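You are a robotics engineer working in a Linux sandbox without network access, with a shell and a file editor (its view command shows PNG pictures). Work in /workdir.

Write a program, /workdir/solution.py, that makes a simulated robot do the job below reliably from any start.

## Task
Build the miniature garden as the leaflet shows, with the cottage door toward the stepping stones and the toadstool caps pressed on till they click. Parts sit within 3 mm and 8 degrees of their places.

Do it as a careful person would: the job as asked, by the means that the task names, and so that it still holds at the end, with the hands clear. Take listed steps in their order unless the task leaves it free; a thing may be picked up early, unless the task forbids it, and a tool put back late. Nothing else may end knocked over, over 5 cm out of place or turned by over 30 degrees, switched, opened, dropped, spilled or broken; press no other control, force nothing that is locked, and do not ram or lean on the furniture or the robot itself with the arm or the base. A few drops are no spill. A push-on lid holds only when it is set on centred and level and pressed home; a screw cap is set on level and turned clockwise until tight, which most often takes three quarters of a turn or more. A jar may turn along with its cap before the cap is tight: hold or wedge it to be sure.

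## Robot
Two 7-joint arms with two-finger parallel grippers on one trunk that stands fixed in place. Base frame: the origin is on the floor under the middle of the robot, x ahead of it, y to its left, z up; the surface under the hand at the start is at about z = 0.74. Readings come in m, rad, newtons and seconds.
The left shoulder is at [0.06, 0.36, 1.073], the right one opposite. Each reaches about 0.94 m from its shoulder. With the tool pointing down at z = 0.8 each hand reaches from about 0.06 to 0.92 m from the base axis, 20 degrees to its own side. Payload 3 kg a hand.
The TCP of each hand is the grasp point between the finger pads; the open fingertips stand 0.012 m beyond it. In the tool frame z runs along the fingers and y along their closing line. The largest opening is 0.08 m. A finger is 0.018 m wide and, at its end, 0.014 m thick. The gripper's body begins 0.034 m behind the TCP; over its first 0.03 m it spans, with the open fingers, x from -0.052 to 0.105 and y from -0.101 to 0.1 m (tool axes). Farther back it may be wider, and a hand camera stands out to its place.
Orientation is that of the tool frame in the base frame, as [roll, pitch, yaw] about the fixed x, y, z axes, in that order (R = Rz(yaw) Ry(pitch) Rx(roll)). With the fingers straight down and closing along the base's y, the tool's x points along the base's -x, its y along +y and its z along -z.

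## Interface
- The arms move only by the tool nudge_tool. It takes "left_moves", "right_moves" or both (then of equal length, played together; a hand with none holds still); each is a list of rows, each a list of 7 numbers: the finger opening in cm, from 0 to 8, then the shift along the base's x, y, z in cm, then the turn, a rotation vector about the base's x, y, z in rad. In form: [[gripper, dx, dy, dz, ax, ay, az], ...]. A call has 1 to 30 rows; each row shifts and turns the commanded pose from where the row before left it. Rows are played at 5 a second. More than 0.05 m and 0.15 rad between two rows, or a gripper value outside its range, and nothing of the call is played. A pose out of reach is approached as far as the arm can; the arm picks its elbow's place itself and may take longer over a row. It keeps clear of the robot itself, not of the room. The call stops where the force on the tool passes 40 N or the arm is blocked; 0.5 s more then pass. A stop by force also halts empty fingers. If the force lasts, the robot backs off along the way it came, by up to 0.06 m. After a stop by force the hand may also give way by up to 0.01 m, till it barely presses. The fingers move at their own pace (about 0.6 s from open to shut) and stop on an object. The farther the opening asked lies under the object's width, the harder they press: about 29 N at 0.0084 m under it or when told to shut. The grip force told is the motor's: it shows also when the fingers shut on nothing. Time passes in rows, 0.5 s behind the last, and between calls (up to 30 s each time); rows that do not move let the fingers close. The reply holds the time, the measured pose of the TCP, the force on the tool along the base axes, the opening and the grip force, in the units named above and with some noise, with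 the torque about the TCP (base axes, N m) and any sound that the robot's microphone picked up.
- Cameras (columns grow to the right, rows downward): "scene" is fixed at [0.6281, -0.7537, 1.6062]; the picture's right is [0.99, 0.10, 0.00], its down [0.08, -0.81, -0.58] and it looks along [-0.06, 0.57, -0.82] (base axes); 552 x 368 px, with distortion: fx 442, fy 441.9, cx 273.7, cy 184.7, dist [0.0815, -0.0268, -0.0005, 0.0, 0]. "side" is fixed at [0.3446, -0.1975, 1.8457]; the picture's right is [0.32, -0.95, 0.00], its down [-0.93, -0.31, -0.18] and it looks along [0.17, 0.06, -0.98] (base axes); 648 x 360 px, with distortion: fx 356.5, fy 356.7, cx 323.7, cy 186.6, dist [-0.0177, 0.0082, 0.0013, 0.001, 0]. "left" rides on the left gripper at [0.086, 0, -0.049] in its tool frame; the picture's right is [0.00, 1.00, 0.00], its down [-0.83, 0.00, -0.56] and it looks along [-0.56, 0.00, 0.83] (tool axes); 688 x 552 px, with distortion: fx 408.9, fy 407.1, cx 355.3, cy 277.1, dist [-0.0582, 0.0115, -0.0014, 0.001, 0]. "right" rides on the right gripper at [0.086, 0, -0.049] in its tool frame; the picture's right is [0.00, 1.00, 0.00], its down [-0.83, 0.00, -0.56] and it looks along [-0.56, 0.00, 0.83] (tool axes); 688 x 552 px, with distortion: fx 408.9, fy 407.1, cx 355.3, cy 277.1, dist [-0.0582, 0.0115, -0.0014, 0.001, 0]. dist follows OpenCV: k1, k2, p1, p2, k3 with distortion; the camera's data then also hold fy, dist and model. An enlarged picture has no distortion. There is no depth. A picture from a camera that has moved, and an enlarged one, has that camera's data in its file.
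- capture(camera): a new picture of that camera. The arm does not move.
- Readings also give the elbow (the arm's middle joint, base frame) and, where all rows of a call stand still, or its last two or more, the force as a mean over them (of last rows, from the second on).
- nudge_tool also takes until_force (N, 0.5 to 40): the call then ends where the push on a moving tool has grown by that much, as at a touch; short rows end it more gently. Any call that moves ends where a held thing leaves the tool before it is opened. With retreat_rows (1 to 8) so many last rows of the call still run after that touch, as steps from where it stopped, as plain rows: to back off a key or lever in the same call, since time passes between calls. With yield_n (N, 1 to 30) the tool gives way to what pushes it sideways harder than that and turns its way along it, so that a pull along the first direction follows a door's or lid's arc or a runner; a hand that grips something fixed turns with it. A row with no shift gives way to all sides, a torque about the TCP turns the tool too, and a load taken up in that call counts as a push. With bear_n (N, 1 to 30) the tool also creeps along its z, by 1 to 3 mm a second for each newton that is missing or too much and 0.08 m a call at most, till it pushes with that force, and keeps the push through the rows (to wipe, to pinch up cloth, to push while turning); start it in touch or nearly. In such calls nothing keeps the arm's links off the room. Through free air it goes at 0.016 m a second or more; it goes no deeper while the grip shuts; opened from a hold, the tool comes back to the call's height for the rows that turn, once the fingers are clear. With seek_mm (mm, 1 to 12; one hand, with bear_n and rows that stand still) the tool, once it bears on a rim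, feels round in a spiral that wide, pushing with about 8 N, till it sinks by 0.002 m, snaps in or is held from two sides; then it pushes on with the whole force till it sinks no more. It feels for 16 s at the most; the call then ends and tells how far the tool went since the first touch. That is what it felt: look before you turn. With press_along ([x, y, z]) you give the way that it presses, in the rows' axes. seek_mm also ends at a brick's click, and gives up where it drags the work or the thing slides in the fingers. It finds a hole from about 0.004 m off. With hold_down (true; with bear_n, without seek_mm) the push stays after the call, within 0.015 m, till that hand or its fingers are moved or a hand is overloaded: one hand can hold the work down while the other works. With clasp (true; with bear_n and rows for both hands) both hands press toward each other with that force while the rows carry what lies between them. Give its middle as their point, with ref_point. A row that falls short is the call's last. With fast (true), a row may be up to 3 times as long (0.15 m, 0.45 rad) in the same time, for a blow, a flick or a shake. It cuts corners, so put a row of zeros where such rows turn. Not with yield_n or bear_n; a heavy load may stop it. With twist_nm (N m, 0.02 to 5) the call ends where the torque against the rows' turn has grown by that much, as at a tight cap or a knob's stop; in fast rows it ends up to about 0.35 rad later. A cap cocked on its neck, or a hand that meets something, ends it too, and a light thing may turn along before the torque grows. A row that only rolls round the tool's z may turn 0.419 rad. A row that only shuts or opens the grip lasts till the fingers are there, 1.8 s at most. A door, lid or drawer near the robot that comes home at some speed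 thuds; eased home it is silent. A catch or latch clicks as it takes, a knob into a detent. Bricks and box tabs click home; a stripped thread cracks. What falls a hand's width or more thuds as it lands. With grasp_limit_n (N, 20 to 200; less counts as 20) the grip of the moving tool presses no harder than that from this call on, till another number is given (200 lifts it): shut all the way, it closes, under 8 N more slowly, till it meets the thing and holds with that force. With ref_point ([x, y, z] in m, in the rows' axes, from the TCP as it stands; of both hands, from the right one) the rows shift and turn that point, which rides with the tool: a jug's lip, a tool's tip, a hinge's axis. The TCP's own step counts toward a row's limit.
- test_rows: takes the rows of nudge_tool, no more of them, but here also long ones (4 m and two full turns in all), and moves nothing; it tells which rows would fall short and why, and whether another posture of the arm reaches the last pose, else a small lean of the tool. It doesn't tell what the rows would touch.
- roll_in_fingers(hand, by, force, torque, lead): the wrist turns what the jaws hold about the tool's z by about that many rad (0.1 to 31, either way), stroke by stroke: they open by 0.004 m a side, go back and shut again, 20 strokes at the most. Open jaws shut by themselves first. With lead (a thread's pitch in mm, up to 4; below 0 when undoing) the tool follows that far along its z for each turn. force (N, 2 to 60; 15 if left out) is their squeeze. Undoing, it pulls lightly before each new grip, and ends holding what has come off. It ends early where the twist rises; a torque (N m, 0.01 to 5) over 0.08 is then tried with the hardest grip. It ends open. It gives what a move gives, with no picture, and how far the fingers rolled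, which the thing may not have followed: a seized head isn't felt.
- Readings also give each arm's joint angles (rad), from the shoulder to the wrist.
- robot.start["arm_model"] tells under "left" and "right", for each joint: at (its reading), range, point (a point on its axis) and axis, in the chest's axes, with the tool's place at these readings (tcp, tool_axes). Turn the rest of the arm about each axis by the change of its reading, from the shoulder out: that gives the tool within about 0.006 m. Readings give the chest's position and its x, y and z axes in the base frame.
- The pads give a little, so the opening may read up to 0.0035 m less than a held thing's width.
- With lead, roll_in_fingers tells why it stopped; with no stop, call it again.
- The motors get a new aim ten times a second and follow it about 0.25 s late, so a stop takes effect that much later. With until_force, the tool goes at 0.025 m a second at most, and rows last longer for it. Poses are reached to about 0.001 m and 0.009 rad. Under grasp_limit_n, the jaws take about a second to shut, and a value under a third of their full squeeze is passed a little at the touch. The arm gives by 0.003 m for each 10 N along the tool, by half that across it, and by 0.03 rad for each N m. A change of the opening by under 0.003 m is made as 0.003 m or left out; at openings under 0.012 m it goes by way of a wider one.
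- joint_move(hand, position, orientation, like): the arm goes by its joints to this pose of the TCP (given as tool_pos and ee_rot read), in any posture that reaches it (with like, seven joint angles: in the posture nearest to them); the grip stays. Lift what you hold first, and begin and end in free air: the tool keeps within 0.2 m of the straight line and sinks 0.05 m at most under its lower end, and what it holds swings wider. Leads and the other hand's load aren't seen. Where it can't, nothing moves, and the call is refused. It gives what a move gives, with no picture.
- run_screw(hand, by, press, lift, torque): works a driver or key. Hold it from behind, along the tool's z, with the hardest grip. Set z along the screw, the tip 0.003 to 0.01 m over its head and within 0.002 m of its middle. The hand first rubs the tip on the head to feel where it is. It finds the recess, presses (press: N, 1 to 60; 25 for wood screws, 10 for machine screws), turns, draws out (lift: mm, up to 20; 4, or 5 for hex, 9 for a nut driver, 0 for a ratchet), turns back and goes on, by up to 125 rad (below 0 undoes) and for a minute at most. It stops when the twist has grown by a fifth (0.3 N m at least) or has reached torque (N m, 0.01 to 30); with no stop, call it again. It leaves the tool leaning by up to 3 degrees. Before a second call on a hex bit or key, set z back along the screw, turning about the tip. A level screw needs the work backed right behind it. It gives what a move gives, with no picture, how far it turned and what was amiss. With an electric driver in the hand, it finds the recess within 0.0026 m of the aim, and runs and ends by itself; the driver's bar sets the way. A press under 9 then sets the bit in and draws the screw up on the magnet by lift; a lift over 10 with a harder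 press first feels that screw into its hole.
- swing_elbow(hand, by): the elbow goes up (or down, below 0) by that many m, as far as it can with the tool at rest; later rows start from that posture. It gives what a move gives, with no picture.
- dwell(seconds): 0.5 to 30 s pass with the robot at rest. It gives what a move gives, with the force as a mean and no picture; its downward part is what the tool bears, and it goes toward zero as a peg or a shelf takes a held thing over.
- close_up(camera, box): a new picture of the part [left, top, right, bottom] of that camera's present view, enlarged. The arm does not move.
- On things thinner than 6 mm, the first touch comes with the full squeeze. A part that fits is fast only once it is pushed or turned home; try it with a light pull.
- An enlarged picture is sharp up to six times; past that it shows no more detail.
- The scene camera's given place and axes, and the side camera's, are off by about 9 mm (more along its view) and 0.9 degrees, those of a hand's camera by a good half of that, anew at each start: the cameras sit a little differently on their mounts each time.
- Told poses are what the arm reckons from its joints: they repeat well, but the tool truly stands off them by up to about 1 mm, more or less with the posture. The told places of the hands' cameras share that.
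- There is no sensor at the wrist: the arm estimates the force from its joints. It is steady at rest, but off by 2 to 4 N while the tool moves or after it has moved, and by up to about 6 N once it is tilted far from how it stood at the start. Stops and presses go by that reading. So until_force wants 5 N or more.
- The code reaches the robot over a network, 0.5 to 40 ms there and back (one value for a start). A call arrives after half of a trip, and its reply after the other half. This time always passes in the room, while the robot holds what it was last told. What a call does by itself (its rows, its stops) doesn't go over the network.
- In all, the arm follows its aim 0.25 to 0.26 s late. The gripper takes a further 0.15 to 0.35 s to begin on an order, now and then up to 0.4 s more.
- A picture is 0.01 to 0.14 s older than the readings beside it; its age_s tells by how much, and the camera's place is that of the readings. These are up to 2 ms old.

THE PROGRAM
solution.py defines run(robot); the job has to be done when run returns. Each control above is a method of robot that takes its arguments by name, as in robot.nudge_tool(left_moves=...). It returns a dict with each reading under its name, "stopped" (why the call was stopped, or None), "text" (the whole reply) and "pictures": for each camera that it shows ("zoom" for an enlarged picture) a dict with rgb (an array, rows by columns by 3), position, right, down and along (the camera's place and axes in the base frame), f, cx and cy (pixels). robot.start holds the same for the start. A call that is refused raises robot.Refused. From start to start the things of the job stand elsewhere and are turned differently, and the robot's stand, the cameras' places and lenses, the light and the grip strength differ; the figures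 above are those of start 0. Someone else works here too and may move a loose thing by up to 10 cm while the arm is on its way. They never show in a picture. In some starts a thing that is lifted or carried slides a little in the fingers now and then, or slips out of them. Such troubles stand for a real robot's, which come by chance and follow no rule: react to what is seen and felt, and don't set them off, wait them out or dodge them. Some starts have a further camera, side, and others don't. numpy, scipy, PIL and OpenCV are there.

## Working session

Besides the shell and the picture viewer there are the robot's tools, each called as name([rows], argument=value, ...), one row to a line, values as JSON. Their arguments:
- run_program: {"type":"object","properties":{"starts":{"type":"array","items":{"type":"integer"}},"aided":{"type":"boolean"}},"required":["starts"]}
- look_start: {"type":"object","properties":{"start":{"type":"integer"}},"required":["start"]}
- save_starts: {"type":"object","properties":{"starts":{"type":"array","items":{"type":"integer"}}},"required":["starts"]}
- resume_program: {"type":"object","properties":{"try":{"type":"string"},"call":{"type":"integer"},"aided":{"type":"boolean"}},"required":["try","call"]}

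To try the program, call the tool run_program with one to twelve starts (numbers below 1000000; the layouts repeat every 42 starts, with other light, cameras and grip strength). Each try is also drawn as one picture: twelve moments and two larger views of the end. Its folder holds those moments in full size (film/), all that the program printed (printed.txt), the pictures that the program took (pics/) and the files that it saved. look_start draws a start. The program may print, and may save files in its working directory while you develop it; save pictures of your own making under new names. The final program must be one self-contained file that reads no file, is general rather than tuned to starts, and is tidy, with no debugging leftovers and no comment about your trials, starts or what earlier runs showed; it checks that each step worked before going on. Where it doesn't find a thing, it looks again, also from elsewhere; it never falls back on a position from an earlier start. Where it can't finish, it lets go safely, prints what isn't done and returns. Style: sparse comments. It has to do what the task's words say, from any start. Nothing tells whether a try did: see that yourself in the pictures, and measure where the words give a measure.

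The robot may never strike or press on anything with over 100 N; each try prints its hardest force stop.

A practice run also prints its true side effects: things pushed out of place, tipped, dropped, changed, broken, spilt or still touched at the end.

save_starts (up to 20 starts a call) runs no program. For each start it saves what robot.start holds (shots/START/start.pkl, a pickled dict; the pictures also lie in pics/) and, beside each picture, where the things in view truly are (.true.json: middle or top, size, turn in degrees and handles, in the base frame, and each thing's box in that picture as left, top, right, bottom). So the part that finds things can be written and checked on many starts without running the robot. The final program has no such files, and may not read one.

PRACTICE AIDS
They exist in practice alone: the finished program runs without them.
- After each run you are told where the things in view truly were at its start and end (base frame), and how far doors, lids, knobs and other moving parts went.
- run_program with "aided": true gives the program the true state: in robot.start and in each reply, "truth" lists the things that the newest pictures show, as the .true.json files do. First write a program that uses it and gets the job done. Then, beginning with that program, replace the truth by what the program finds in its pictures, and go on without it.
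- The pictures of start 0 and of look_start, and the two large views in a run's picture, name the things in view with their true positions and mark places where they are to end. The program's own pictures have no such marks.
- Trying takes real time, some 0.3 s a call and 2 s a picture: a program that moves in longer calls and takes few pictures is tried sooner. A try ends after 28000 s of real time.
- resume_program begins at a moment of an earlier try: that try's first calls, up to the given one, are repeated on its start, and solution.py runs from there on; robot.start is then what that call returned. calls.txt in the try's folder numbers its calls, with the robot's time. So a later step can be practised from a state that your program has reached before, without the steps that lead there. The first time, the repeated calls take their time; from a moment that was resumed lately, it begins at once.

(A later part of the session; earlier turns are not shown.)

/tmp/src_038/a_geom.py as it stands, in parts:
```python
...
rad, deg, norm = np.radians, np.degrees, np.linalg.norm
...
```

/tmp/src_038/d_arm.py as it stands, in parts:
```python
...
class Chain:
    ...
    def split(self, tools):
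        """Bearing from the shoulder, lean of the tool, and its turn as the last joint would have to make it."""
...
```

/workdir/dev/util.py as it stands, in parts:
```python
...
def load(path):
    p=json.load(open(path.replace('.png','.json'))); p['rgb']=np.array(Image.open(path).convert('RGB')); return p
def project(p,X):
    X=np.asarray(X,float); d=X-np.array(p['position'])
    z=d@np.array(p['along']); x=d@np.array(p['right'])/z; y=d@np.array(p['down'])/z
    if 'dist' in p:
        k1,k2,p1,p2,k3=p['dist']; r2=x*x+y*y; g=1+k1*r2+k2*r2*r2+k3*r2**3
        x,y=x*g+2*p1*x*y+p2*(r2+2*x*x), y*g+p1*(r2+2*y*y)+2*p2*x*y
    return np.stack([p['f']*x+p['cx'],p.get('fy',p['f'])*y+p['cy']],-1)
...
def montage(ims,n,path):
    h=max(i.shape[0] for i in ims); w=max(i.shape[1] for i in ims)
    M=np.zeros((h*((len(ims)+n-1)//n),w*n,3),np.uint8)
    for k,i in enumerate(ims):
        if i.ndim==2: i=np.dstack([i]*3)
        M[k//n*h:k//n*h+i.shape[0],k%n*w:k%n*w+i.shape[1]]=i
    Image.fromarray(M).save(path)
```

```bash
cd /workdir; python3 dev/ends.py <<'EOF'
129: 518 -80 752 -2;499 -40 776 -2;550 -122 768 177;427 -143 768 178;612 -18 768 -2;426 -32 784 0;577 -61 767 0;425 -92 767 0;621 -105 783 -93;499 -40 810 -2;499 -40 829 -1;425 -33 792 0;425 -33 825 0;425 -92 788 0;576 -61 788 0
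171: 518 -80 752 -2;499 -40 776 -3;550 -122 768 178;428 -143 768 178;612 -18 768 -2;425 -32 784 0;576 -61 767 0;425 -92 767 0;621 -105 783 -92;499 -40 810 -3;499 -40 829 -3;424 -32 792 0;425 -32 825 0;576 -61 788 0;425 -92 788 0
104: 544 -121 752 -20;539 -76 776 -20;564 -170 768 -20;440 -154 768 -20;654 -89 768 160;471 -47 784 0;453 -104 767 0;607 -120 767 0;635 -175 783 -110;538 -76 810 160;538 -77 829 71;471 -47 792 0;471 -47 825 0;607 -120 788 0;453 -104 788 0
105: 566 -92 752 172;580 -135 776 173;536 -47 768 172;466 -145 768 -8;661 -39 768 -8;653 -150 784 0;658 -90 767 0;505 -106 767 0;466 -58 783 172;580 -136 810 173;581 -136 829 -98;653 -150 792 0;653 -150 825 0;505 -106 788 0;658 -90 788 0
108: 568 -14 752 -174;592 -52 776 -173;529 22 768 6;649 61 768 6;484 -90 768 6;666 -50 784 0;512 -42 767 0;658 10 767 0;462 -5 783 -84;592 -53 810 7;592 -53 829 -172;666 -50 792 0;666 -49 825 0;658 10 788 0;512 -42 788 0
109: 704 -166 752 -88;744 -145 776 -88;666 -202 768 92;635 -81 768 92;773 -256 768 92;746 -71 784 0;686 -75 767 0;728 -224 767 0;687 -270 783 -88;744 -145 810 91;744 -145 829 -179;747 -70 792 0;746 -70 825 0;686 -75 788 0;728 -224 788 0
111: 571 -168 752 -112;616 -164 776 -112;521 -186 768 68;544 -61 768 68;597 -278 768 -112;648 -98 784 0;592 -78 767 0;570 -231 767 0;513 -257 783 -113;616 -164 810 68;616 -165 829 -112;648 -98 792 0;648 -98 825 0;592 -78 788 0;570 -231 788 0
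112: 605 -80 752 -90;645 -60 776 -90;564 -115 768 -90;671 -171 768 -90;539 8 768 -90;650 14 784 0;627 -138 767 0;590 12 767 0;585 -184 783 180;646 -60 810 -90;645 -60 829 -90;651 15 792 0;650 15 825 0;590 12 788 0;627 -138 788 0
113: 656 -201 752 -85;694 -178 776 -85;619 -239 768 95;582 -120 768 -85;730 -287 768 -85;692 -103 784 0;633 -110 767 0;684 -257 767 0;646 -306 783 95;694 -178 810 -85;694 -178 829 -175;692 -103 792 0;691 -103 825 0;633 -110 788 0;684 -257 788 0
114: 664 -118 752 -91;705 -98 776 -91;624 -152 768 -91;599 -28 768 -91;729 -210 768 89;710 -24 784 0;686 -176 767 0;651 -25 767 0;643 -221 783 -91;705 -99 810 89;705 -99 829 179;710 -25 792 0;710 -24 825 0;651 -25 788 0;686 -176 788 0
115: 668 -159 752 -91;709 -140 776 -91;627 -193 768 89;732 -253 768 89;605 -69 768 88;716 -66 784 0;655 -66 767 0;689 -218 767 0;646 -263 783 -1;709 -140 810 -91;709 -140 829 89;716 -66 792 0;716 -65 825 0;689 -218 788 0;655 -66 788 0
116: 596 -167 752 -82;633 -142 776 -82;561 -207 768 98;518 -89 768 -82;675 -248 768 98;627 -68 784 0;568 -78 767 0;626 -221 767 0;590 -273 783 -82;633 -143 810 -82;633 -143 829 -172;627 -68 792 0;626 -68 825 0;625 -221 788 0;568 -78 788 0
EOF
```

```text
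129 seats 14 xy 1.8 (bridge) z 0.0 yaw 1.0
171 seats 14 xy 1.8 (bridge) z 0.0 yaw 1.0
104 seats 14 xy 1.7 (fence) z 0.0 yaw 1.0
105 seats 14 xy 1.8 (chimney) z 0.0 yaw 1.0
108 seats 14 xy 1.3 (chimney) z 0.0 yaw 2.0
109 seats 14 xy 1.4 (tier) z 0.0 yaw 1.0
111 seats 14 xy 1.4 (fence) z 0.0 yaw 1.0
112 seats 14 xy 1.4 (tier) z 0.0 yaw 0.0
113 seats 14 xy 1.7 (top) z 0.0 yaw 0.0
114 seats 14 xy 1.3 (fence) z 0.0 yaw 0.0
115 seats 14 xy 1.7 (fence) z 0.0 yaw 1.0
116 seats 14 xy 1.5 (top) z 0.0 yaw 0.0
```

View /workdir/runs/038_start129/film.png

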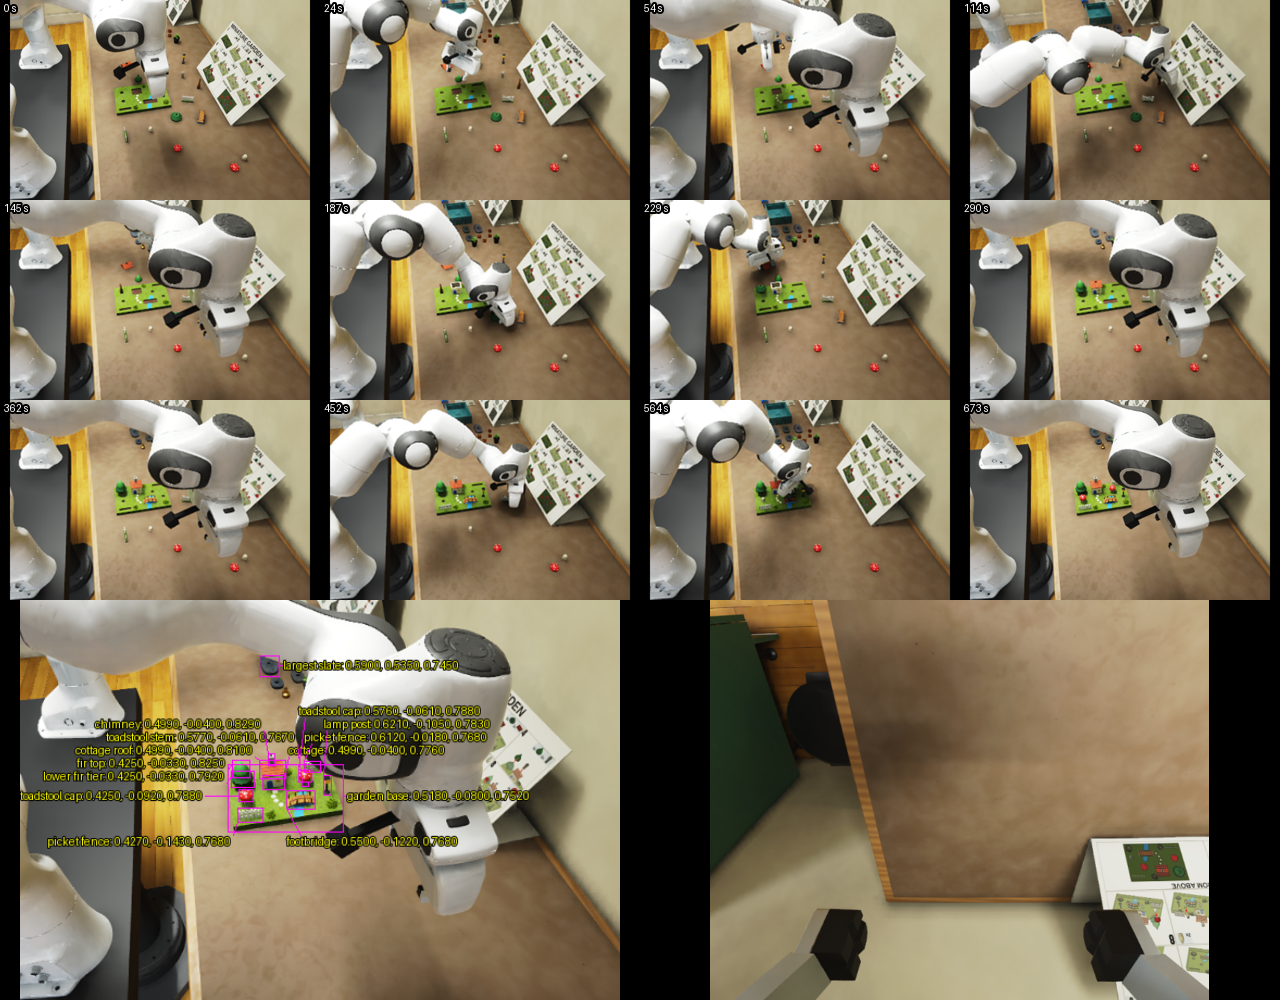

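run_program(starts=[117,118,119,120,121,122,123,124,128,130,134,135])

```text
start 117: the program ran to its end; ended at 751 s after 369 calls; force stops 0; side effects: none; picture: runs/039_start117/film.png
truly, at the start (base frame, m): garden base middle [0.586, -0.182, 0.752], turned 178.0 degrees; cottage middle [0.79, -0.079, 0.766], turned 68.0 degrees; footbridge middle [0.58, -0.541, 0.758], turned -63.0 degrees; picket fence middle [0.483, -0.374, 0.758], turned 3.0 degrees; picket fence middle [0.718, -0.449, 0.758], turned -144.0 degrees; fir trunk middle [0.675, -0.039, 0.774], turned -120.0 degrees; toadstool stem middle [0.634, -0.485, 0.757], turned 148.0 degrees; toadstool stem middle [0.655, -0.548, 0.757], turned 139.0 degrees; lamp post middle [0.787, 0.001, 0.773], turned -86.0 degrees; cottage roof middle [0.843, 0.094, 0.755], turned 59.0 degrees; chimney middle [0.674, 0.013, 0.759], turned -123.0 degrees; lower fir tier middle [0.591, 0.009, 0.752], turned -119.0 degrees; fir top middle [0.672, 0.08, 0.761], turned -109.0 degrees; toadstool cap middle [0.773, -0.298, 0.749], turned -10.0 degrees; toadstool cap middle [0.792, -0.403, 0.749], turned -11.0 degrees; plant cup middle [0.685, 0.302, 0.773], turned -90.0 degrees
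truly, at the end (base frame, m): garden base middle [0.586, -0.182, 0.752], turned 178.0 degrees; cottage middle [0.605, -0.222, 0.776], turned 178.0 degrees; footbridge middle [0.553, -0.14, 0.768], turned 178.0 degrees; picket fence middle [0.491, -0.243, 0.768], turned -2.0 degrees; picket fence middle [0.676, -0.119, 0.768], turned 178.0 degrees; fir trunk middle [0.679, -0.23, 0.784], turned -142.0 degrees; toadstool stem middle [0.528, -0.201, 0.767], turned 70.0 degrees; toadstool stem middle [0.679, -0.17, 0.767], turned -149.0 degrees; lamp post middle [0.483, -0.158, 0.783], turned -2.0 degrees; cottage roof middle [0.605, -0.223, 0.81], turned -2.0 degrees; chimney middle [0.605, -0.223, 0.829], turned 178.0 degrees; lower fir tier middle [0.678, -0.231, 0.792], turned -153.0 degrees; fir top middle [0.679, -0.231, 0.825], turned -122.0 degrees; toadstool cap middle [0.679, -0.17, 0.788], turned 42.0 degrees; toadstool cap middle [0.528, -0.201, 0.788], turned 7.0 degrees; largest slate middle [0.59, 0.485, 0.745], turned -90.0 degrees
The garden is built.

start 118: the program ran to its end; ended at 718 s after 365 calls; force stops 0; side effects: none; picture: runs/039_start118/film.png
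truly, at the start (base frame, m): garden base middle [0.5, -0.281, 0.752], turned -1.0 degrees; cottage middle [0.724, 0.19, 0.766], turned 57.0 degrees; footbridge middle [0.905, -0.434, 0.758], turned 10.0 degrees; picket fence middle [0.514, -0.48, 0.758], turned 101.0 degrees; picket fence middle [0.807, -0.395, 0.758], turned 96.0 degrees; fir trunk middle [0.703, -0.037, 0.774], turned -55.0 degrees; toadstool stem middle [0.677, -0.144, 0.757], turned 169.0 degrees; toadstool stem middle [0.505, -0.077, 0.757], turned 66.0 degrees; lamp post middle [0.667, 0.171, 0.773], turned -96.0 degrees; cottage roof middle [0.567, 0.058, 0.755], turned 125.0 degrees; chimney middle [0.684, 0.113, 0.759], turned 71.0 degrees; lower fir tier middle [0.861, 0.206, 0.752], turned -154.0 degrees; fir top middle [0.597, 0.175, 0.761], turned 144.0 degrees; toadstool cap middle [0.779, -0.508, 0.749], turned 24.0 degrees; toadstool cap middle [0.684, -0.415, 0.749], turned -113.0 degrees; plant cup middle [0.685, 0.352, 0.773], turned -90.0 degrees
truly, at the end (base frame, m): garden base middle [0.501, -0.281, 0.752], turned -1.0 degrees; cottage middle [0.481, -0.241, 0.776], turned -1.0 degrees; footbridge middle [0.535, -0.322, 0.768], turned 179.0 degrees; picket fence middle [0.593, -0.217, 0.768], turned -1.0 degrees; picket fence middle [0.411, -0.346, 0.768], turned 179.0 degrees; toadstool stem middle [0.559, -0.26, 0.767], turned -78.0 degrees; toadstool stem middle [0.408, -0.294, 0.767], turned -11.0 degrees; lamp post middle [0.604, -0.302, 0.783], turned -91.0 degrees; cottage roof middle [0.481, -0.242, 0.81], turned -1.0 degrees; chimney middle [0.48, -0.241, 0.829], turned 90.0 degrees; lower fir tier middle [0.407, -0.236, 0.792], turned 89.0 degrees; fir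 top middle [0.408, -0.235, 0.825], turned 59.0 degrees; toadstool cap middle [0.559, -0.259, 0.788], turned 57.0 degrees; toadstool cap middle [0.408, -0.294, 0.788], turned -173.0 degrees; largest slate middle [0.59, 0.535, 0.745], turned -90.0 degrees; middle slate middle [0.673, 0.55, 0.745], turned -90.0 degrees
Trying again: the lower fir tier was not gripped well.
The garden is built.

start 119: the program ran to its end; ended at 962 s after 445 calls; force stops 0; side effects: none; picture: runs/039_start119/film.png
truly, at the start (base frame, m): garden base middle [0.709, -0.011, 0.752], turned -180.0 degrees; cottage middle [0.673, 0.184, 0.766], turned 13.0 degrees; footbridge middle [0.52, -0.167, 0.758], turned 39.0 degrees; picket fence middle [0.907, -0.308, 0.758], turned -144.0 degrees; picket fence middle [0.75, -0.371, 0.758], turned 138.0 degrees; fir trunk middle [0.75, 0.19, 0.774], turned -62.0 degrees; toadstool stem middle [0.664, -0.314, 0.757], turned -75.0 degrees; toadstool stem middle [0.687, -0.158, 0.757], turned 127.0 degrees; lamp post middle [0.767, 0.141, 0.773], turned -59.0 degrees; cottage roof middle [0.785, 0.3, 0.755], turned -131.0 degrees; chimney middle [0.617, 0.155, 0.759], turned 3.0 degrees; lower fir tier middle [0.511, 0.079, 0.752], turned -39.0 degrees; fir top middle [0.878, -0.069, 0.761], turned 71.0 degrees; toadstool cap middle [0.808, -0.193, 0.749], turned 138.0 degrees; toadstool cap middle [0.437, -0.126, 0.749], turned -120.0 degrees; spout middle [0.66, 0.445, 0.754], turned -90.0 degrees
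truly, at the end (base frame, m): garden base middle [0.709, -0.011, 0.752], turned -180.0 degrees; cottage middle [0.73, -0.051, 0.776], turned 180.0 degrees; footbridge middle [0.674, 0.029, 0.768], turned -179.0 degrees; picket fence middle [0.618, -0.077, 0.768], turned 0.0 degrees; picket fence middle [0.798, 0.055, 0.768], turned -180.0 degrees; fir trunk middle [0.803, -0.056, 0.784], turned -51.0 degrees; toadstool stem middle [0.651, -0.033, 0.767], turned -104.0 degrees; toadstool stem middle [0.801, 0.004, 0.767], turned 131.0 degrees; lamp post middle [0.605, 0.009, 0.783], turned 0.0 degrees; cottage roof middle [0.73, -0.052, 0.81], turned 180.0 degrees; chimney middle [0.731, -0.052, 0.829], turned -1.0 degrees; lower fir tier middle [0.804, -0.055, 0.792], turned -51.0 degrees; fir top middle [0.803, -0.056, 0.825], turned -170.0 degrees; toadstool cap middle [0.651, -0.033, 0.788], turned 133.0 degrees; toadstool cap middle [0.801, 0.004, 0.788], turned -80.0 degrees; smallest slate middle [0.645, 0.515, 0.745], turned -90.0 degrees
Trying again: the cottage roof is not where it was.
Trying again: the fir top cannot be grasped.
The garden is built.

start 120: the program ran to its end; ended at 1078 s after 455 calls; force stops 0; side effects: none; picture: runs/039_start120/film.png
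truly, at the start (base frame, m): garden base middle [0.564, -0.175, 0.752], turned -94.0 degrees; cottage middle [0.649, 0.085, 0.766], turned -164.0 degrees; footbridge middle [0.717, -0.33, 0.758], turned -9.0 degrees; picket fence middle [0.932, -0.431, 0.758], turned 2.0 degrees; picket fence middle [0.863, -0.468, 0.758], turned -105.0 degrees; fir trunk middle [0.728, -0.083, 0.774], turned -98.0 degrees; toadstool stem middle [0.63, -0.404, 0.757], turned -169.0 degrees; toadstool stem middle [0.7, -0.173, 0.757], turned -16.0 degrees; lamp post middle [0.626, 0.004, 0.773], turned -90.0 degrees; cottage roof middle [0.43, 0.158, 0.755], turned 76.0 degrees; chimney middle [0.513, 0.216, 0.759], turned -45.0 degrees; lower fir tier middle [0.785, 0.189, 0.752], turned -143.0 degrees; fir top middle [0.561, 0.049, 0.761], turned -59.0 degrees; toadstool cap middle [0.539, -0.379, 0.749], turned -170.0 degrees; toadstool cap middle [0.433, -0.409, 0.749], turned 130.0 degrees; spout middle [0.56, 0.295, 0.754], turned -90.0 degrees
truly, at the end (base frame, m): garden base middle [0.564, -0.175, 0.752], turned -94.0 degrees; cottage middle [0.606, -0.158, 0.776], turned -94.0 degrees; footbridge middle [0.522, -0.207, 0.768], turned 86.0 degrees; picket fence middle [0.622, -0.272, 0.768], turned -94.0 degrees; picket fence middle [0.504, -0.083, 0.768], turned 86.0 degrees; fir trunk middle [0.616, -0.085, 0.784], turned -97.0 degrees; toadstool stem middle [0.556, -0.082, 0.767], turned 101.0 degrees; toadstool stem middle [0.581, -0.234, 0.767], turned -115.0 degrees; lamp post middle [0.536, -0.278, 0.783], turned -95.0 degrees; cottage roof middle [0.606, -0.158, 0.81], turned -94.0 degrees; chimney middle [0.607, -0.157, 0.829], turned -4.0 degrees; lower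 fir tier middle [0.617, -0.085, 0.792], turned -163.0 degrees; fir top middle [0.616, -0.086, 0.825], turned -45.0 degrees; toadstool cap middle [0.556, -0.082, 0.788], turned 176.0 degrees; toadstool cap middle [0.581, -0.234, 0.788], turned 175.0 degrees; middle slate middle [0.623, 0.5, 0.745], turned -90.0 degrees
Trying again: the toadstool stem has shifted in the hand.
The garden is built.

start 121: the program ran to its end; ended at 777 s after 393 calls; force stops 0; side effects: none; picture: runs/039_start121/film.png
truly, at the start (base frame, m): garden base middle [0.655, -0.03, 0.752], turned -90.0 degrees; cottage middle [0.445, -0.162, 0.766], turned 29.0 degrees; footbridge middle [0.579, -0.206, 0.758], turned 158.0 degrees; picket fence middle [0.857, -0.313, 0.758], turned -57.0 degrees; picket fence middle [0.701, -0.225, 0.758], turned 85.0 degrees; fir trunk middle [0.699, 0.128, 0.774], turned -81.0 degrees; toadstool stem middle [0.802, 0.04, 0.757], turned -41.0 degrees; toadstool stem middle [0.724, -0.292, 0.757], turned -104.0 degrees; lamp post middle [0.799, 0.101, 0.773], turned -77.0 degrees; cottage roof middle [0.513, 0.078, 0.755], turned 91.0 degrees; chimney middle [0.784, 0.186, 0.759], turned -87.0 degrees; lower fir tier middle [0.6, 0.21, 0.752], turned -73.0 degrees; fir top middle [0.771, 0.325, 0.761], turned 88.0 degrees; toadstool cap middle [0.619, -0.275, 0.749], turned -180.0 degrees; toadstool cap middle [0.761, -0.426, 0.749], turned 16.0 degrees; spout middle [0.61, 0.445, 0.754], turned -90.0 degrees
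truly, at the end (base frame, m): garden base middle [0.655, -0.03, 0.752], turned -90.0 degrees; cottage middle [0.695, -0.01, 0.776], turned -90.0 degrees; footbridge middle [0.614, -0.064, 0.768], turned -90.0 degrees; picket fence middle [0.721, -0.121, 0.768], turned 90.0 degrees; picket fence middle [0.589, 0.058, 0.768], turned 90.0 degrees; fir trunk middle [0.7, 0.064, 0.784], turned -84.0 degrees; toadstool stem middle [0.677, -0.088, 0.767], turned -61.0 degrees; toadstool stem middle [0.64, 0.062, 0.767], turned -154.0 degrees; lamp post middle [0.635, -0.134, 0.783], turned -90.0 degrees; cottage roof middle [0.695, -0.01, 0.81], turned -90.0 degrees; chimney middle [0.695, -0.01, 0.829], turned -90.0 degrees; lower fir tier middle [0.7, 0.064, 0.792], turned -98.0 degrees; fir top middle [0.7, 0.064, 0.825], turned 90.0 degrees; toadstool cap middle [0.677, -0.088, 0.788], turned -145.0 degrees; toadstool cap middle [0.64, 0.062, 0.788], turned -14.0 degrees; plant cup middle [0.685, 0.452, 0.773], turned -90.0 degrees
Trying again: the toadstool cap was not gripped well.
The garden is built.

start 122: the program ran to its end; ended at 695 s after 357 calls; force stops 0; side effects: none; picture: runs/039_start122/film.png
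truly, at the start (base frame, m): garden base middle [0.428, 0.008, 0.752], turned 163.0 degrees; cottage middle [0.531, 0.379, 0.766], turned 133.0 degrees; footbridge middle [0.436, -0.163, 0.758], turned 159.0 degrees; picket fence middle [0.7, -0.14, 0.758], turned -138.0 degrees; picket fence middle [0.63, -0.042, 0.758], turned -155.0 degrees; fir trunk middle [0.646, 0.146, 0.774], turned -58.0 degrees; toadstool stem middle [0.643, -0.313, 0.757], turned 154.0 degrees; toadstool stem middle [0.675, -0.27, 0.757], turned 15.0 degrees; lamp post middle [0.724, 0.271, 0.773], turned -104.0 degrees; cottage roof middle [0.694, 0.375, 0.755], turned -13.0 degrees; chimney middle [0.542, 0.307, 0.759], turned -166.0 degrees; lower fir tier middle [0.563, 0.176, 0.752], turned -76.0 degrees; fir top middle [0.54, 0.255, 0.761], turned 35.0 degrees; toadstool cap middle [0.632, -0.408, 0.749], turned -22.0 degrees; toadstool cap middle [0.811, -0.265, 0.749], turned 135.0 degrees; spout middle [0.56, 0.495, 0.754], turned -90.0 degrees
truly, at the end (base frame, m): garden base middle [0.428, 0.008, 0.752], turned 163.0 degrees; cottage middle [0.436, -0.036, 0.776], turned 163.0 degrees; footbridge middle [0.406, 0.056, 0.768], turned 163.0 degrees; picket fence middle [0.321, -0.028, 0.768], turned 163.0 degrees; picket fence middle [0.532, 0.046, 0.768], turned 163.0 degrees; fir trunk middle [0.505, -0.063, 0.784], turned -86.0 degrees; toadstool stem middle [0.366, 0.004, 0.767], turned -34.0 degrees; toadstool stem middle [0.521, -0.005, 0.767], turned 49.0 degrees; lamp post middle [0.335, 0.058, 0.783], turned -107.0 degrees; cottage roof middle [0.436, -0.036, 0.81], turned 164.0 degrees; chimney middle [0.436, -0.037, 0.829], turned 164.0 degrees; lower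 fir tier middle [0.505, -0.063, 0.792], turned -86.0 degrees; fir top middle [0.505, -0.063, 0.825], turned 53.0 degrees; toadstool cap middle [0.366, 0.004, 0.788], turned -20.0 degrees; toadstool cap middle [0.521, -0.005, 0.788], turned 169.0 degrees; plant cup middle [0.635, 0.502, 0.773], turned -90.0 degrees
The garden is built.

start 123: the program ran to its end; ended at 722 s after 355 calls; force stops 0; side effects: none; picture: runs/039_start123/film.png
truly, at the start (base frame, m): garden base middle [0.542, -0.034, 0.752], turned -131.0 degrees; cottage middle [0.65, 0.231, 0.766], turned 166.0 degrees; footbridge middle [0.744, -0.271, 0.758], turned 180.0 degrees; picket fence middle [0.494, -0.247, 0.758], turned -158.0 degrees; picket fence middle [0.763, 0.011, 0.758], turned -141.0 degrees; fir trunk middle [0.768, 0.163, 0.774], turned -120.0 degrees; toadstool stem middle [0.861, -0.372, 0.757], turned 63.0 degrees; toadstool stem middle [0.713, -0.213, 0.757], turned 164.0 degrees; lamp post middle [0.78, 0.238, 0.773], turned -86.0 degrees; cottage roof middle [0.816, 0.296, 0.755], turned -156.0 degrees; chimney middle [0.722, 0.343, 0.759], turned -109.0 degrees; lower fir tier middle [0.48, 0.22, 0.752], turned -15.0 degrees; fir top middle [0.759, 0.107, 0.761], turned -171.0 degrees; toadstool cap middle [0.915, -0.282, 0.749], turned 128.0 degrees; toadstool cap middle [0.603, -0.256, 0.749], turned 134.0 degrees; spout middle [0.61, 0.445, 0.754], turned -90.0 degrees
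truly, at the end (base frame, m): garden base middle [0.542, -0.034, 0.752], turned -131.0 degrees; cottage middle [0.586, -0.045, 0.776], turned -130.0 degrees; footbridge middle [0.489, -0.034, 0.768], turned 49.0 degrees; picket fence middle [0.55, 0.076, 0.768], turned 49.0 degrees; picket fence middle [0.533, -0.147, 0.768], turned 49.0 degrees; fir trunk middle [0.638, 0.008, 0.784], turned -136.0 degrees; toadstool stem middle [0.521, -0.093, 0.767], turned 62.0 degrees; toadstool stem middle [0.591, 0.045, 0.767], turned -101.0 degrees; lamp post middle [0.459, -0.1, 0.783], turned -131.0 degrees; cottage roof middle [0.586, -0.045, 0.81], turned -130.0 degrees; chimney middle [0.586, -0.045, 0.829], turned 50.0 degrees; lower fir tier middle [0.638, 0.007, 0.792], turned -39.0 degrees; fir top middle [0.637, 0.008, 0.825], turned -171.0 degrees; toadstool cap middle [0.521, -0.093, 0.788], turned -173.0 degrees; toadstool cap middle [0.591, 0.045, 0.788], turned -128.0 degrees; plant cup middle [0.685, 0.452, 0.773], turned -90.0 degrees
The garden is built.

start 124: the program ran to its end; ended at 766 s after 390 calls; force stops 0; side effects: none; picture: runs/039_start124/film.png
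truly, at the start (base frame, m): garden base middle [0.484, -0.039, 0.752], turned 175.0 degrees; cottage middle [0.77, -0.085, 0.766], turned -22.0 degrees; footbridge middle [0.683, -0.064, 0.758], turned -136.0 degrees; picket fence middle [0.752, -0.22, 0.758], turned -104.0 degrees; picket fence middle [0.447, -0.203, 0.758], turned -87.0 degrees; fir trunk middle [0.674, 0.125, 0.774], turned -114.0 degrees; toadstool stem middle [0.574, -0.313, 0.757], turned 58.0 degrees; toadstool stem middle [0.787, -0.385, 0.757], turned -26.0 degrees; lamp post middle [0.716, 0.166, 0.773], turned -108.0 degrees; cottage roof middle [0.522, 0.31, 0.755], turned 22.0 degrees; chimney middle [0.587, 0.271, 0.759], turned 17.0 degrees; lower fir tier middle [0.723, 0.261, 0.752], turned 98.0 degrees; fir top middle [0.664, -0.138, 0.761], turned 58.0 degrees; toadstool cap middle [0.7, -0.345, 0.749], turned 85.0 degrees; toadstool cap middle [0.88, -0.348, 0.749], turned 38.0 degrees; spout middle [0.56, 0.395, 0.754], turned -90.0 degrees
truly, at the end (base frame, m): garden base middle [0.484, -0.039, 0.752], turned 175.0 degrees; cottage middle [0.501, -0.08, 0.776], turned 174.0 degrees; footbridge middle [0.452, 0.004, 0.768], turned 175.0 degrees; picket fence middle [0.578, 0.019, 0.768], turned -5.0 degrees; picket fence middle [0.387, -0.096, 0.768], turned -5.0 degrees; fir trunk middle [0.574, -0.092, 0.784], turned -135.0 degrees; toadstool stem middle [0.577, -0.032, 0.767], turned 26.0 degrees; toadstool stem middle [0.425, -0.055, 0.767], turned 164.0 degrees; lamp post middle [0.382, -0.009, 0.783], turned -95.0 degrees; cottage roof middle [0.501, -0.081, 0.81], turned -6.0 degrees; chimney middle [0.501, -0.08, 0.829], turned -6.0 degrees; lower fir tier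 middle [0.574, -0.093, 0.792], turned 94.0 degrees; fir top middle [0.574, -0.092, 0.825], turned 75.0 degrees; toadstool cap middle [0.577, -0.032, 0.788], turned 138.0 degrees; toadstool cap middle [0.425, -0.055, 0.788], turned 123.0 degrees; middle slate middle [0.623, 0.6, 0.745], turned -90.0 degrees
Trying again: the left arm was stopped: stopped in row 6 (left hand): the held thing left the tool; the commanded pose is now the measured one.
The garden is built.

start 128: the program ran to its end; ended at 675 s after 341 calls; force stops 0; side effects: none; picture: runs/039_start128/film.png
truly, at the start (base frame, m): garden base middle [0.661, -0.161, 0.752], turned -174.0 degrees; cottage middle [0.705, 0.039, 0.766], turned -58.0 degrees; footbridge middle [0.591, -0.363, 0.758], turned 141.0 degrees; picket fence middle [0.702, -0.371, 0.758], turned -2.0 degrees; picket fence middle [0.448, -0.06, 0.758], turned 115.0 degrees; fir trunk middle [0.524, 0.071, 0.774], turned -107.0 degrees; toadstool stem middle [0.496, -0.487, 0.757], turned -31.0 degrees; toadstool stem middle [0.504, -0.429, 0.757], turned -140.0 degrees; lamp post middle [0.772, 0.164, 0.773], turned -120.0 degrees; cottage roof middle [0.701, 0.213, 0.755], turned -100.0 degrees; chimney middle [0.689, 0.101, 0.759], turned 122.0 degrees; lower fir tier middle [0.507, 0.13, 0.752], turned 86.0 degrees; fir top middle [0.343, 0.137, 0.761], turned 87.0 degrees; toadstool cap middle [0.7, -0.565, 0.749], turned 147.0 degrees; toadstool cap middle [0.676, -0.48, 0.749], turned 40.0 degrees; plant cup middle [0.635, 0.352, 0.773], turned -90.0 degrees
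truly, at the end (base frame, m): garden base middle [0.661, -0.161, 0.752], turned -174.0 degrees; cottage middle [0.685, -0.199, 0.776], turned -174.0 degrees; footbridge middle [0.622, -0.126, 0.768], turned 6.0 degrees; picket fence middle [0.577, -0.237, 0.768], turned 6.0 degrees; picket fence middle [0.741, -0.086, 0.768], turned -174.0 degrees; fir trunk middle [0.76, -0.195, 0.784], turned -136.0 degrees; toadstool stem middle [0.606, -0.189, 0.767], turned -150.0 degrees; toadstool stem middle [0.751, -0.136, 0.767], turned 65.0 degrees; lamp post middle [0.555, -0.153, 0.783], turned -174.0 degrees; cottage roof middle [0.685, -0.199, 0.81], turned 6.0 degrees; chimney middle [0.685, -0.199, 0.829], turned 96.0 degrees; lower fir tier middle [0.759, -0.196, 0.792], turned 58.0 degrees; fir top middle [0.76, -0.196, 0.825], turned 26.0 degrees; toadstool cap middle [0.606, -0.189, 0.788], turned -173.0 degrees; toadstool cap middle [0.751, -0.136, 0.788], turned 116.0 degrees; middle slate middle [0.623, 0.55, 0.745], turned -90.0 degrees
The garden is built.

start 130: the program ran to its end; ended at 662 s after 347 calls; force stops 0; side effects: none; picture: runs/039_start130/film.png
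truly, at the start (base frame, m): garden base middle [0.599, -0.183, 0.752], turned -88.0 degrees; cottage middle [0.519, 0.103, 0.766], turned -48.0 degrees; footbridge middle [0.414, -0.328, 0.758], turned -90.0 degrees; picket fence middle [0.554, -0.574, 0.758], turned -11.0 degrees; picket fence middle [0.798, -0.477, 0.758], turned 101.0 degrees; fir trunk middle [0.761, -0.076, 0.774], turned -112.0 degrees; toadstool stem middle [0.743, -0.165, 0.757], turned 98.0 degrees; toadstool stem middle [0.748, -0.306, 0.757], turned 78.0 degrees; lamp post middle [0.701, 0.054, 0.773], turned -61.0 degrees; cottage roof middle [0.755, 0.166, 0.755], turned 118.0 degrees; chimney middle [0.618, 0.151, 0.759], turned 56.0 degrees; lower fir tier middle [0.431, -0.054, 0.752], turned 136.0 degrees; fir top middle [0.39, 0.133, 0.761], turned 68.0 degrees; toadstool cap middle [0.582, -0.392, 0.749], turned -11.0 degrees; toadstool cap middle [0.681, -0.444, 0.749], turned 161.0 degrees; spout middle [0.56, 0.295, 0.754], turned -90.0 degrees
truly, at the end (base frame, m): garden base middle [0.599, -0.183, 0.752], turned -88.0 degrees; cottage middle [0.639, -0.162, 0.776], turned -88.0 degrees; footbridge middle [0.561, -0.219, 0.768], turned 92.0 degrees; picket fence middle [0.531, -0.097, 0.768], turned 92.0 degrees; picket fence middle [0.667, -0.273, 0.768], turned -88.0 degrees; fir trunk middle [0.641, -0.088, 0.784], turned -114.0 degrees; toadstool stem middle [0.623, -0.241, 0.767], turned 5.0 degrees; toadstool stem middle [0.581, -0.091, 0.767], turned 29.0 degrees; lamp post middle [0.582, -0.288, 0.783], turned -88.0 degrees; cottage roof middle [0.639, -0.162, 0.81], turned 92.0 degrees; chimney middle [0.64, -0.162, 0.829], turned 2.0 degrees; lower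 fir tier middle [0.641, -0.088, 0.792], turned 153.0 degrees; fir top middle [0.641, -0.088, 0.825], turned 60.0 degrees; toadstool cap middle [0.623, -0.24, 0.788], turned 51.0 degrees; toadstool cap middle [0.581, -0.091, 0.788], turned 131.0 degrees; large slate middle [0.705, 0.49, 0.745], turned -90.0 degrees
The garden is built.

start 134: the program ran to its end; ended at 672 s after 353 calls; force stops 0; side effects: none; picture: runs/039_start134/film.png
truly, at the start (base frame, m): garden base middle [0.578, -0.024, 0.752], turned -82.0 degrees; cottage middle [0.42, 0.353, 0.766], turned -62.0 degrees; footbridge middle [0.528, -0.44, 0.758], turned 96.0 degrees; picket fence middle [0.506, -0.203, 0.758], turned -177.0 degrees; picket fence middle [0.616, -0.23, 0.758], turned 66.0 degrees; fir trunk middle [0.642, 0.164, 0.774], turned -106.0 degrees; toadstool stem middle [0.539, -0.25, 0.757], turned -3.0 degrees; toadstool stem middle [0.715, -0.258, 0.757], turned 51.0 degrees; lamp post middle [0.767, 0.213, 0.773], turned -75.0 degrees; cottage roof middle [0.733, 0.34, 0.755], turned -150.0 degrees; chimney middle [0.559, 0.323, 0.759], turned 94.0 degrees; lower fir tier middle [0.516, 0.244, 0.752], turned 28.0 degrees; fir top middle [0.732, 0.087, 0.761], turned 89.0 degrees; toadstool cap middle [0.751, -0.057, 0.749], turned 30.0 degrees; toadstool cap middle [0.661, -0.33, 0.749], turned 111.0 degrees; spout middle [0.56, 0.445, 0.754], turned -90.0 degrees
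truly, at the end (base frame, m): garden base middle [0.578, -0.024, 0.752], turned -82.0 degrees; cottage middle [0.615, 0.001, 0.776], turned -82.0 degrees; footbridge middle [0.544, -0.065, 0.768], turned 98.0 degrees; picket fence middle [0.5, 0.053, 0.768], turned -82.0 degrees; picket fence middle [0.656, -0.106, 0.768], turned 98.0 degrees; fir trunk middle [0.61, 0.075, 0.784], turned -123.0 degrees; toadstool stem middle [0.608, -0.079, 0.767], turned -47.0 degrees; lamp post middle [0.573, -0.13, 0.783], turned -172.0 degrees; cottage roof middle [0.615, 0.001, 0.81], turned 98.0 degrees; chimney middle [0.616, 0.001, 0.829], turned 8.0 degrees; lower fir tier middle [0.609, 0.075, 0.792], turned -2.0 degrees; fir top middle [0.61, 0.075, 0.825], turned -172.0 degrees; toadstool cap middle [0.551, 0.065, 0.788], turned -27.0 degrees; toadstool cap middle [0.608, -0.079, 0.788], turned 142.0 degrees; plant cup middle [0.635, 0.452, 0.773], turned -90.0 degrees; small slate middle [0.62, 0.54, 0.745], turned -90.0 degrees
The garden is built.

start 135: the program ran to its end; ended at 672 s after 345 calls; force stops 0; side effects: none; picture: runs/039_start135/film.png
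truly, at the start (base frame, m): garden base middle [0.515, -0.086, 0.752], turned -75.0 degrees; cottage middle [0.706, 0.013, 0.766], turned 137.0 degrees; footbridge middle [0.701, -0.211, 0.758], turned 125.0 degrees; picket fence middle [0.566, -0.347, 0.758], turned 18.0 degrees; picket fence middle [0.691, -0.453, 0.758], turned -135.0 degrees; fir trunk middle [0.661, 0.101, 0.774], turned -93.0 degrees; toadstool stem middle [0.562, -0.425, 0.757], turned 77.0 degrees; toadstool stem middle [0.644, -0.399, 0.757], turned -162.0 degrees; lamp post middle [0.724, 0.174, 0.773], turned -97.0 degrees; cottage roof middle [0.592, 0.171, 0.755], turned 116.0 degrees; chimney middle [0.501, 0.33, 0.759], turned -112.0 degrees; lower fir tier middle [0.792, 0.225, 0.752], turned 26.0 degrees; fir top middle [0.764, 0.123, 0.761], turned -107.0 degrees; toadstool cap middle [0.548, -0.271, 0.749], turned -75.0 degrees; toadstool cap middle [0.861, -0.339, 0.749], turned -130.0 degrees; plant cup middle [0.635, 0.402, 0.773], turned -90.0 degrees
truly, at the end (base frame, m): garden base middle [0.515, -0.086, 0.752], turned -75.0 degrees; cottage middle [0.548, -0.057, 0.776], turned -75.0 degrees; footbridge middle [0.485, -0.13, 0.768], turned -76.0 degrees; picket fence middle [0.602, -0.158, 0.768], turned 105.0 degrees; picket fence middle [0.429, -0.017, 0.768], turned -75.0 degrees; fir trunk middle [0.534, 0.016, 0.784], turned -104.0 degrees; toadstool stem middle [0.551, -0.137, 0.767], turned 62.0 degrees; toadstool stem middle [0.476, 0.0, 0.767], turned 138.0 degrees; lamp post middle [0.521, -0.191, 0.783], turned -166.0 degrees; cottage roof middle [0.548, -0.056, 0.81], turned -75.0 degrees; chimney middle [0.548, -0.056, 0.829], turned -165.0 degrees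; lower fir tier middle [0.535, 0.017, 0.792], turned -26.0 degrees; fir top middle [0.534, 0.016, 0.825], turned -105.0 degrees; toadstool cap middle [0.476, 0.0, 0.788], turned -155.0 degrees; toadstool cap middle [0.551, -0.137, 0.788], turned -81.0 degrees; middle slate middle [0.623, 0.6, 0.745], turned -90.0 degrees
The garden is built.
```

```bash
cd /workdir; python3 dev/ends.py <<'EOF'
117: 586 -182 752 178;605 -222 776 178;553 -140 768 178;491 -243 768 -2;676 -119 768 178;679 -230 784 0;528 -201 767 0;679 -170 767 0;483 -158 783 -2;605 -223 810 -2;605 -223 829 178;678 -231 792 0;679 -231 825 0;679 -170 788 0;528 -201 788 0
118(trunk unlisted): 501 -281 752 -1;481 -241 776 -1;535 -322 768 179;593 -217 768 -1;411 -346 768 179;407 -236 784 0;559 -260 767 0;408 -294 767 0;604 -302 783 -91;481 -242 810 -1;480 -241 829 90;407 -236 792 0;408 -235 825 0;559 -259 788 0;408 -294 788 0
119: 709 -11 752 -180;730 -51 776 180;674 29 768 -179;618 -77 768 0;798 55 768 -180;803 -56 784 0;651 -33 767 0;801 4 767 0;605 9 783 0;730 -52 810 180;731 -52 829 -1;804 -55 792 0;803 -56 825 0;651 -33 788 0;801 4 788 0
120: 564 -175 752 -94;606 -158 776 -94;522 -207 768 86;622 -272 768 -94;504 -83 768 86;616 -85 784 0;556 -82 767 0;581 -234 767 0;536 -278 783 -95;606 -158 810 -94;607 -157 829 -4;617 -85 792 0;616 -86 825 0;556 -82 788 0;581 -234 788 0
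121: 655 -30 752 -90;695 -10 776 -90;614 -64 768 -90;721 -121 768 90;589 58 768 90;700 64 784 0;677 -88 767 0;640 62 767 0;635 -134 783 -90;695 -10 810 -90;695 -10 829 -90;700 64 792 0;700 64 825 0;677 -88 788 0;640 62 788 0
122: 428 8 752 163;436 -36 776 163;406 56 768 163;321 -28 768 163;532 46 768 163;505 -63 784 0;366 4 767 0;521 -5 767 0;335 58 783 -107;436 -36 810 164;436 -37 829 164;505 -63 792 0;505 -63 825 0;366 4 788 0;521 -5 788 0
123: 542 -34 752 -131;586 -45 776 -130;489 -34 768 49;550 76 768 49;533 -147 768 49;638 8 784 0;521 -93 767 0;591 45 767 0;459 -100 783 -131;586 -45 810 -130;586 -45 829 50;638 7 792 0;637 8 825 0;521 -93 788 0;591 45 788 0
124: 484 -39 752 175;501 -80 776 174;452 4 768 175;578 19 768 -5;387 -96 768 -5;574 -92 784 0;577 -32 767 0;425 -55 767 0;382 -9 783 -95;501 -81 810 -6;501 -80 829 -6;574 -93 792 0;574 -92 825 0;577 -32 788 0;425 -55 788 0
128: 661 -161 752 -174;685 -199 776 -174;622 -126 768 6;577 -237 768 6;741 -86 768 -174;760 -195 784 0;606 -189 767 0;751 -136 767 0;555 -153 783 -174;685 -199 810 6;685 -199 829 96;759 -196 792 0;760 -196 825 0;606 -189 788 0;751 -136 788 0
130: 599 -183 752 -88;639 -162 776 -88;561 -219 768 92;531 -97 768 92;667 -273 768 -88;641 -88 784 0;623 -241 767 0;581 -91 767 0;582 -288 783 -88;639 -162 810 92;640 -162 829 2;641 -88 792 0;641 -88 825 0;623 -240 788 0;581 -91 788 0
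134(stem unlisted): 578 -24 752 -82;615 1 776 -82;544 -65 768 98;500 53 768 -82;656 -106 768 98;610 75 784 0;608 -79 767 0;551 65 767 0;573 -130 783 -172;615 1 810 98;616 1 829 8;609 75 792 0;610 75 825 0;551 65 788 0;608 -79 788 0
135: 515 -86 752 -75;548 -57 776 -75;485 -130 768 -76;602 -158 768 105;429 -17 768 -75;534 16 784 0;551 -137 767 0;476 0 767 0;521 -191 783 -166;548 -56 810 -75;548 -56 829 -165;535 17 792 0;534 16 825 0;476 0 788 0;551 -137 788 0
EOF
cd dev; python3 - <<'EOF'
import glob,os,numpy as np
from PIL import Image
from util import montage
ims=[]
for r in ('039_start118','039_start134'):
    fs=sorted(glob.glob(f'/workdir/runs/{r}/pics/*.png'),key=lambda f:int(os.path.basename(f).split('_')[0]))
    wide=[f for f in fs if 'zoom' not in f][-3:]
    ims+=[np.array(Image.open(f).convert('RGB').resize((516,414)))[::-1,::-1] for f in wide]
montage(ims,3,'/tmp/m_end.png')
EOF
```

```text
117 seats 14 xy 1.9 (fence) z 0.0 yaw 0.0
118(trunk unlisted) seats 14 xy 1.8 (trunk) z 0.0 yaw 1.0
119 seats 14 xy 2.2 (chimney) z 0.0 yaw 1.0
120 seats 14 xy 1.9 (chimney) z 0.0 yaw 1.0
121 seats 14 xy 1.4 (bridge) z 0.0 yaw 0.0
122 seats 14 xy 1.1 (chimney) z 0.0 yaw 1.0
123 seats 14 xy 1.6 (fence) z 0.0 yaw 1.0
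124 seats 14 xy 1.1 (stem) z 0.0 yaw 1.0
128 seats 14 xy 1.2 (trunk) z 0.0 yaw 0.0
130 seats 14 xy 1.8 (chimney) z 0.0 yaw 0.0
134(stem unlisted) seats 14 xy 1.2 (chimney) z 0.0 yaw 0.0
135 seats 14 xy 1.7 (lamp) z 0.0 yaw 1.0
```

View /tmp/m_end.png

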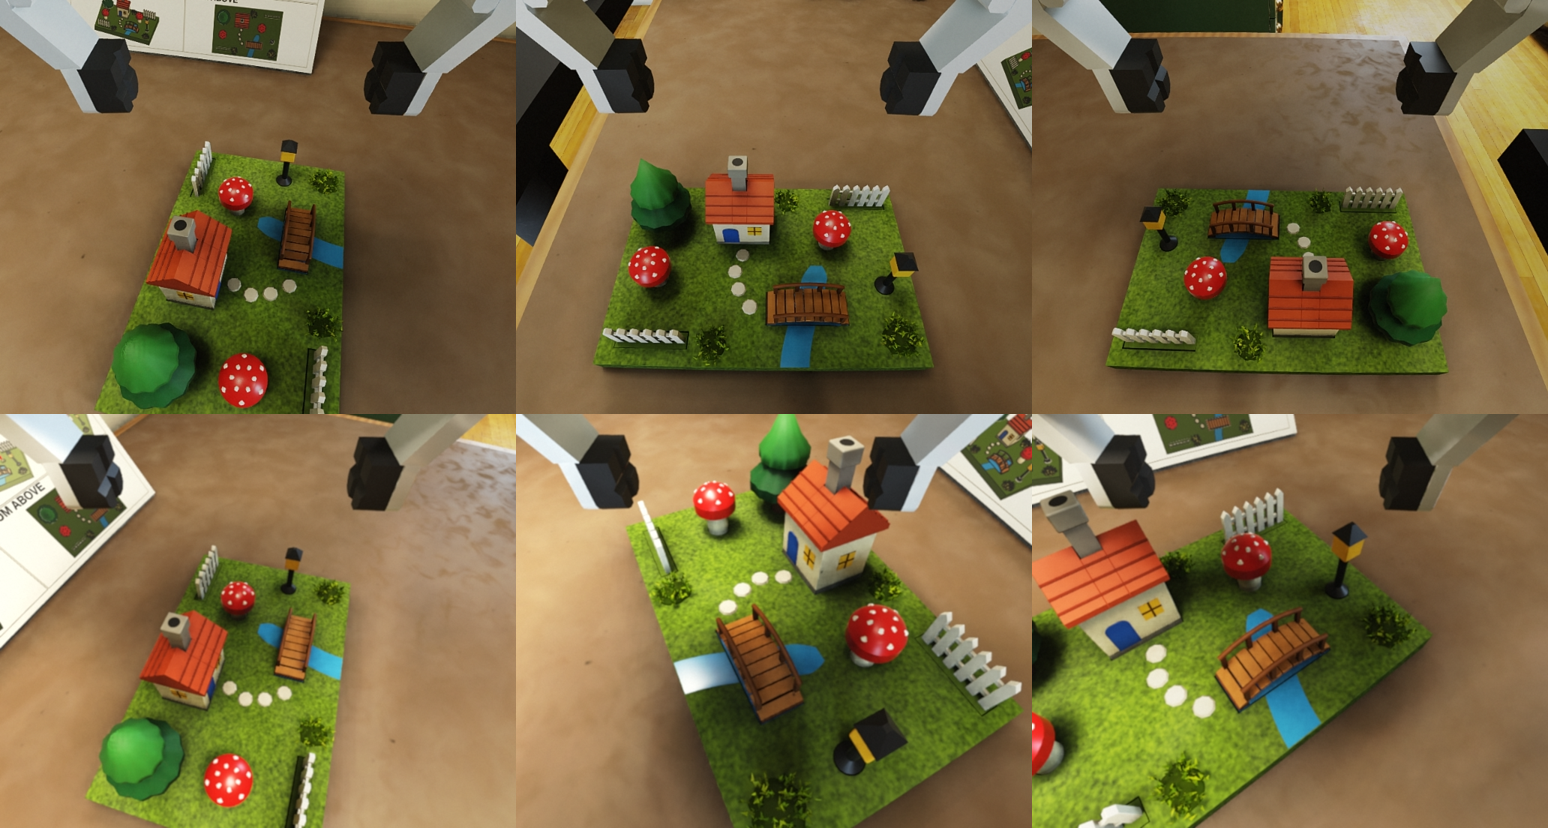

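```bash
cd /workdir/dev; cat > t_grip.py <<'EOF'
import glob,os,json,sys,numpy as np,cv2
from PIL import Image
from util import montage,project,load
# pictures whose camera is close to a part's starting place
J={'038_start171':(.648,-.236,.752),'039_start118':(.861,.206,.752),'038_start112':None,'039_start121':None}
for r,places in {'038_start171':[(.648,-.236)],'039_start118':[(.861,.206)],'038_start112':[(.599,-.492),(.664,-.324)],'039_start121':[(.619,-.275),(.761,-.426)]}.items():
    fs=sorted(glob.glob(f'/workdir/runs/{r}/pics/*zoom.json'),key=lambda f:int(os.path.basename(f).split('_')[0]))
    for xy in places:
        out=[]
        for f in fs:
            p=json.load(open(f)); q=project(p,(*xy,.75)); d=np.linalg.norm(np.array(p['position'])-(*xy,.75))
            w,h=Image.open(f[:-4]+'png').size
            if d<.2 and 0<q[0]<w and 0<q[1]<h: out.append(os.path.basename(f)[:-5])
        print(r,xy,out)
EOF
python3 t_grip.py
```

```text
038_start171 (0.648, -0.236) ['101_zoom', '117_zoom', '122_zoom', '123_zoom']
039_start118 (0.861, 0.206) ['102_zoom', '118_zoom']
038_start112 (0.599, -0.492) ['347_zoom', '366_zoom']
038_start112 (0.664, -0.324) ['382_zoom']
039_start121 (0.619, -0.275) ['340_zoom']
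039_start121 (0.761, -0.426) ['354_zoom']
```

```bash
cd /workdir/dev; python3 - <<'EOF'
import glob,os,numpy as np
from PIL import Image
from util import montage
ims=[]
for r,n in (('038_start171',101),('039_start118',102),('038_start112',347),('039_start121',340)):
    fs=sorted(glob.glob(f'/workdir/runs/{r}/pics/*.png'),key=lambda f:int(os.path.basename(f).split('_')[0]))
    k=[int(os.path.basename(f).split('_')[0]) for f in fs].index(n)
    print(r,[os.path.basename(f) for f in fs[k:k+5]])
    ims+=[np.array(Image.open(f).convert('RGB').resize((344,276)))[::-1,::-1] for f in fs[k:k+5]]
montage(ims,5,'/tmp/m_grip.png')
EOF
sed -n 98,116p ../runs/038_start171/calls.txt | tr '\n' ';'
```

```text
038_start171 ['101_zoom.png', '109_right.png', '112_right.png', '114_right.png', '117_zoom.png']
039_start118 ['102_zoom.png', '111_left.png', '113_left.png', '115_left.png', '118_zoom.png']
038_start112 ['347_zoom.png', '354_right.png', '356_right.png', '358_right.png', '361_zoom.png']
039_start121 ['340_zoom.png', '348_right.png', '350_right.png', '352_right.png', '354_zoom.png']
98 225.1 s nudge_tool;99 228.6 s nudge_tool;100 228.7 s close_up;101 229.3 s close_up;102 240.5 s nudge_tool;103 240.6 s close_up;104 240.9 s close_up;105 241.6 s close_up;106 251.5 s nudge_tool;107 252.5 s nudge_tool;108 257.8 s nudge_tool;109 258.8 s nudge_tool;110 260.5 s nudge_tool;111 262.6 s nudge_tool;112 265.8 s nudge_tool;113 265.9 s close_up;114 269.9 s nudge_tool;115 269.9 s close_up;116 271.7 s nudge_tool;
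```

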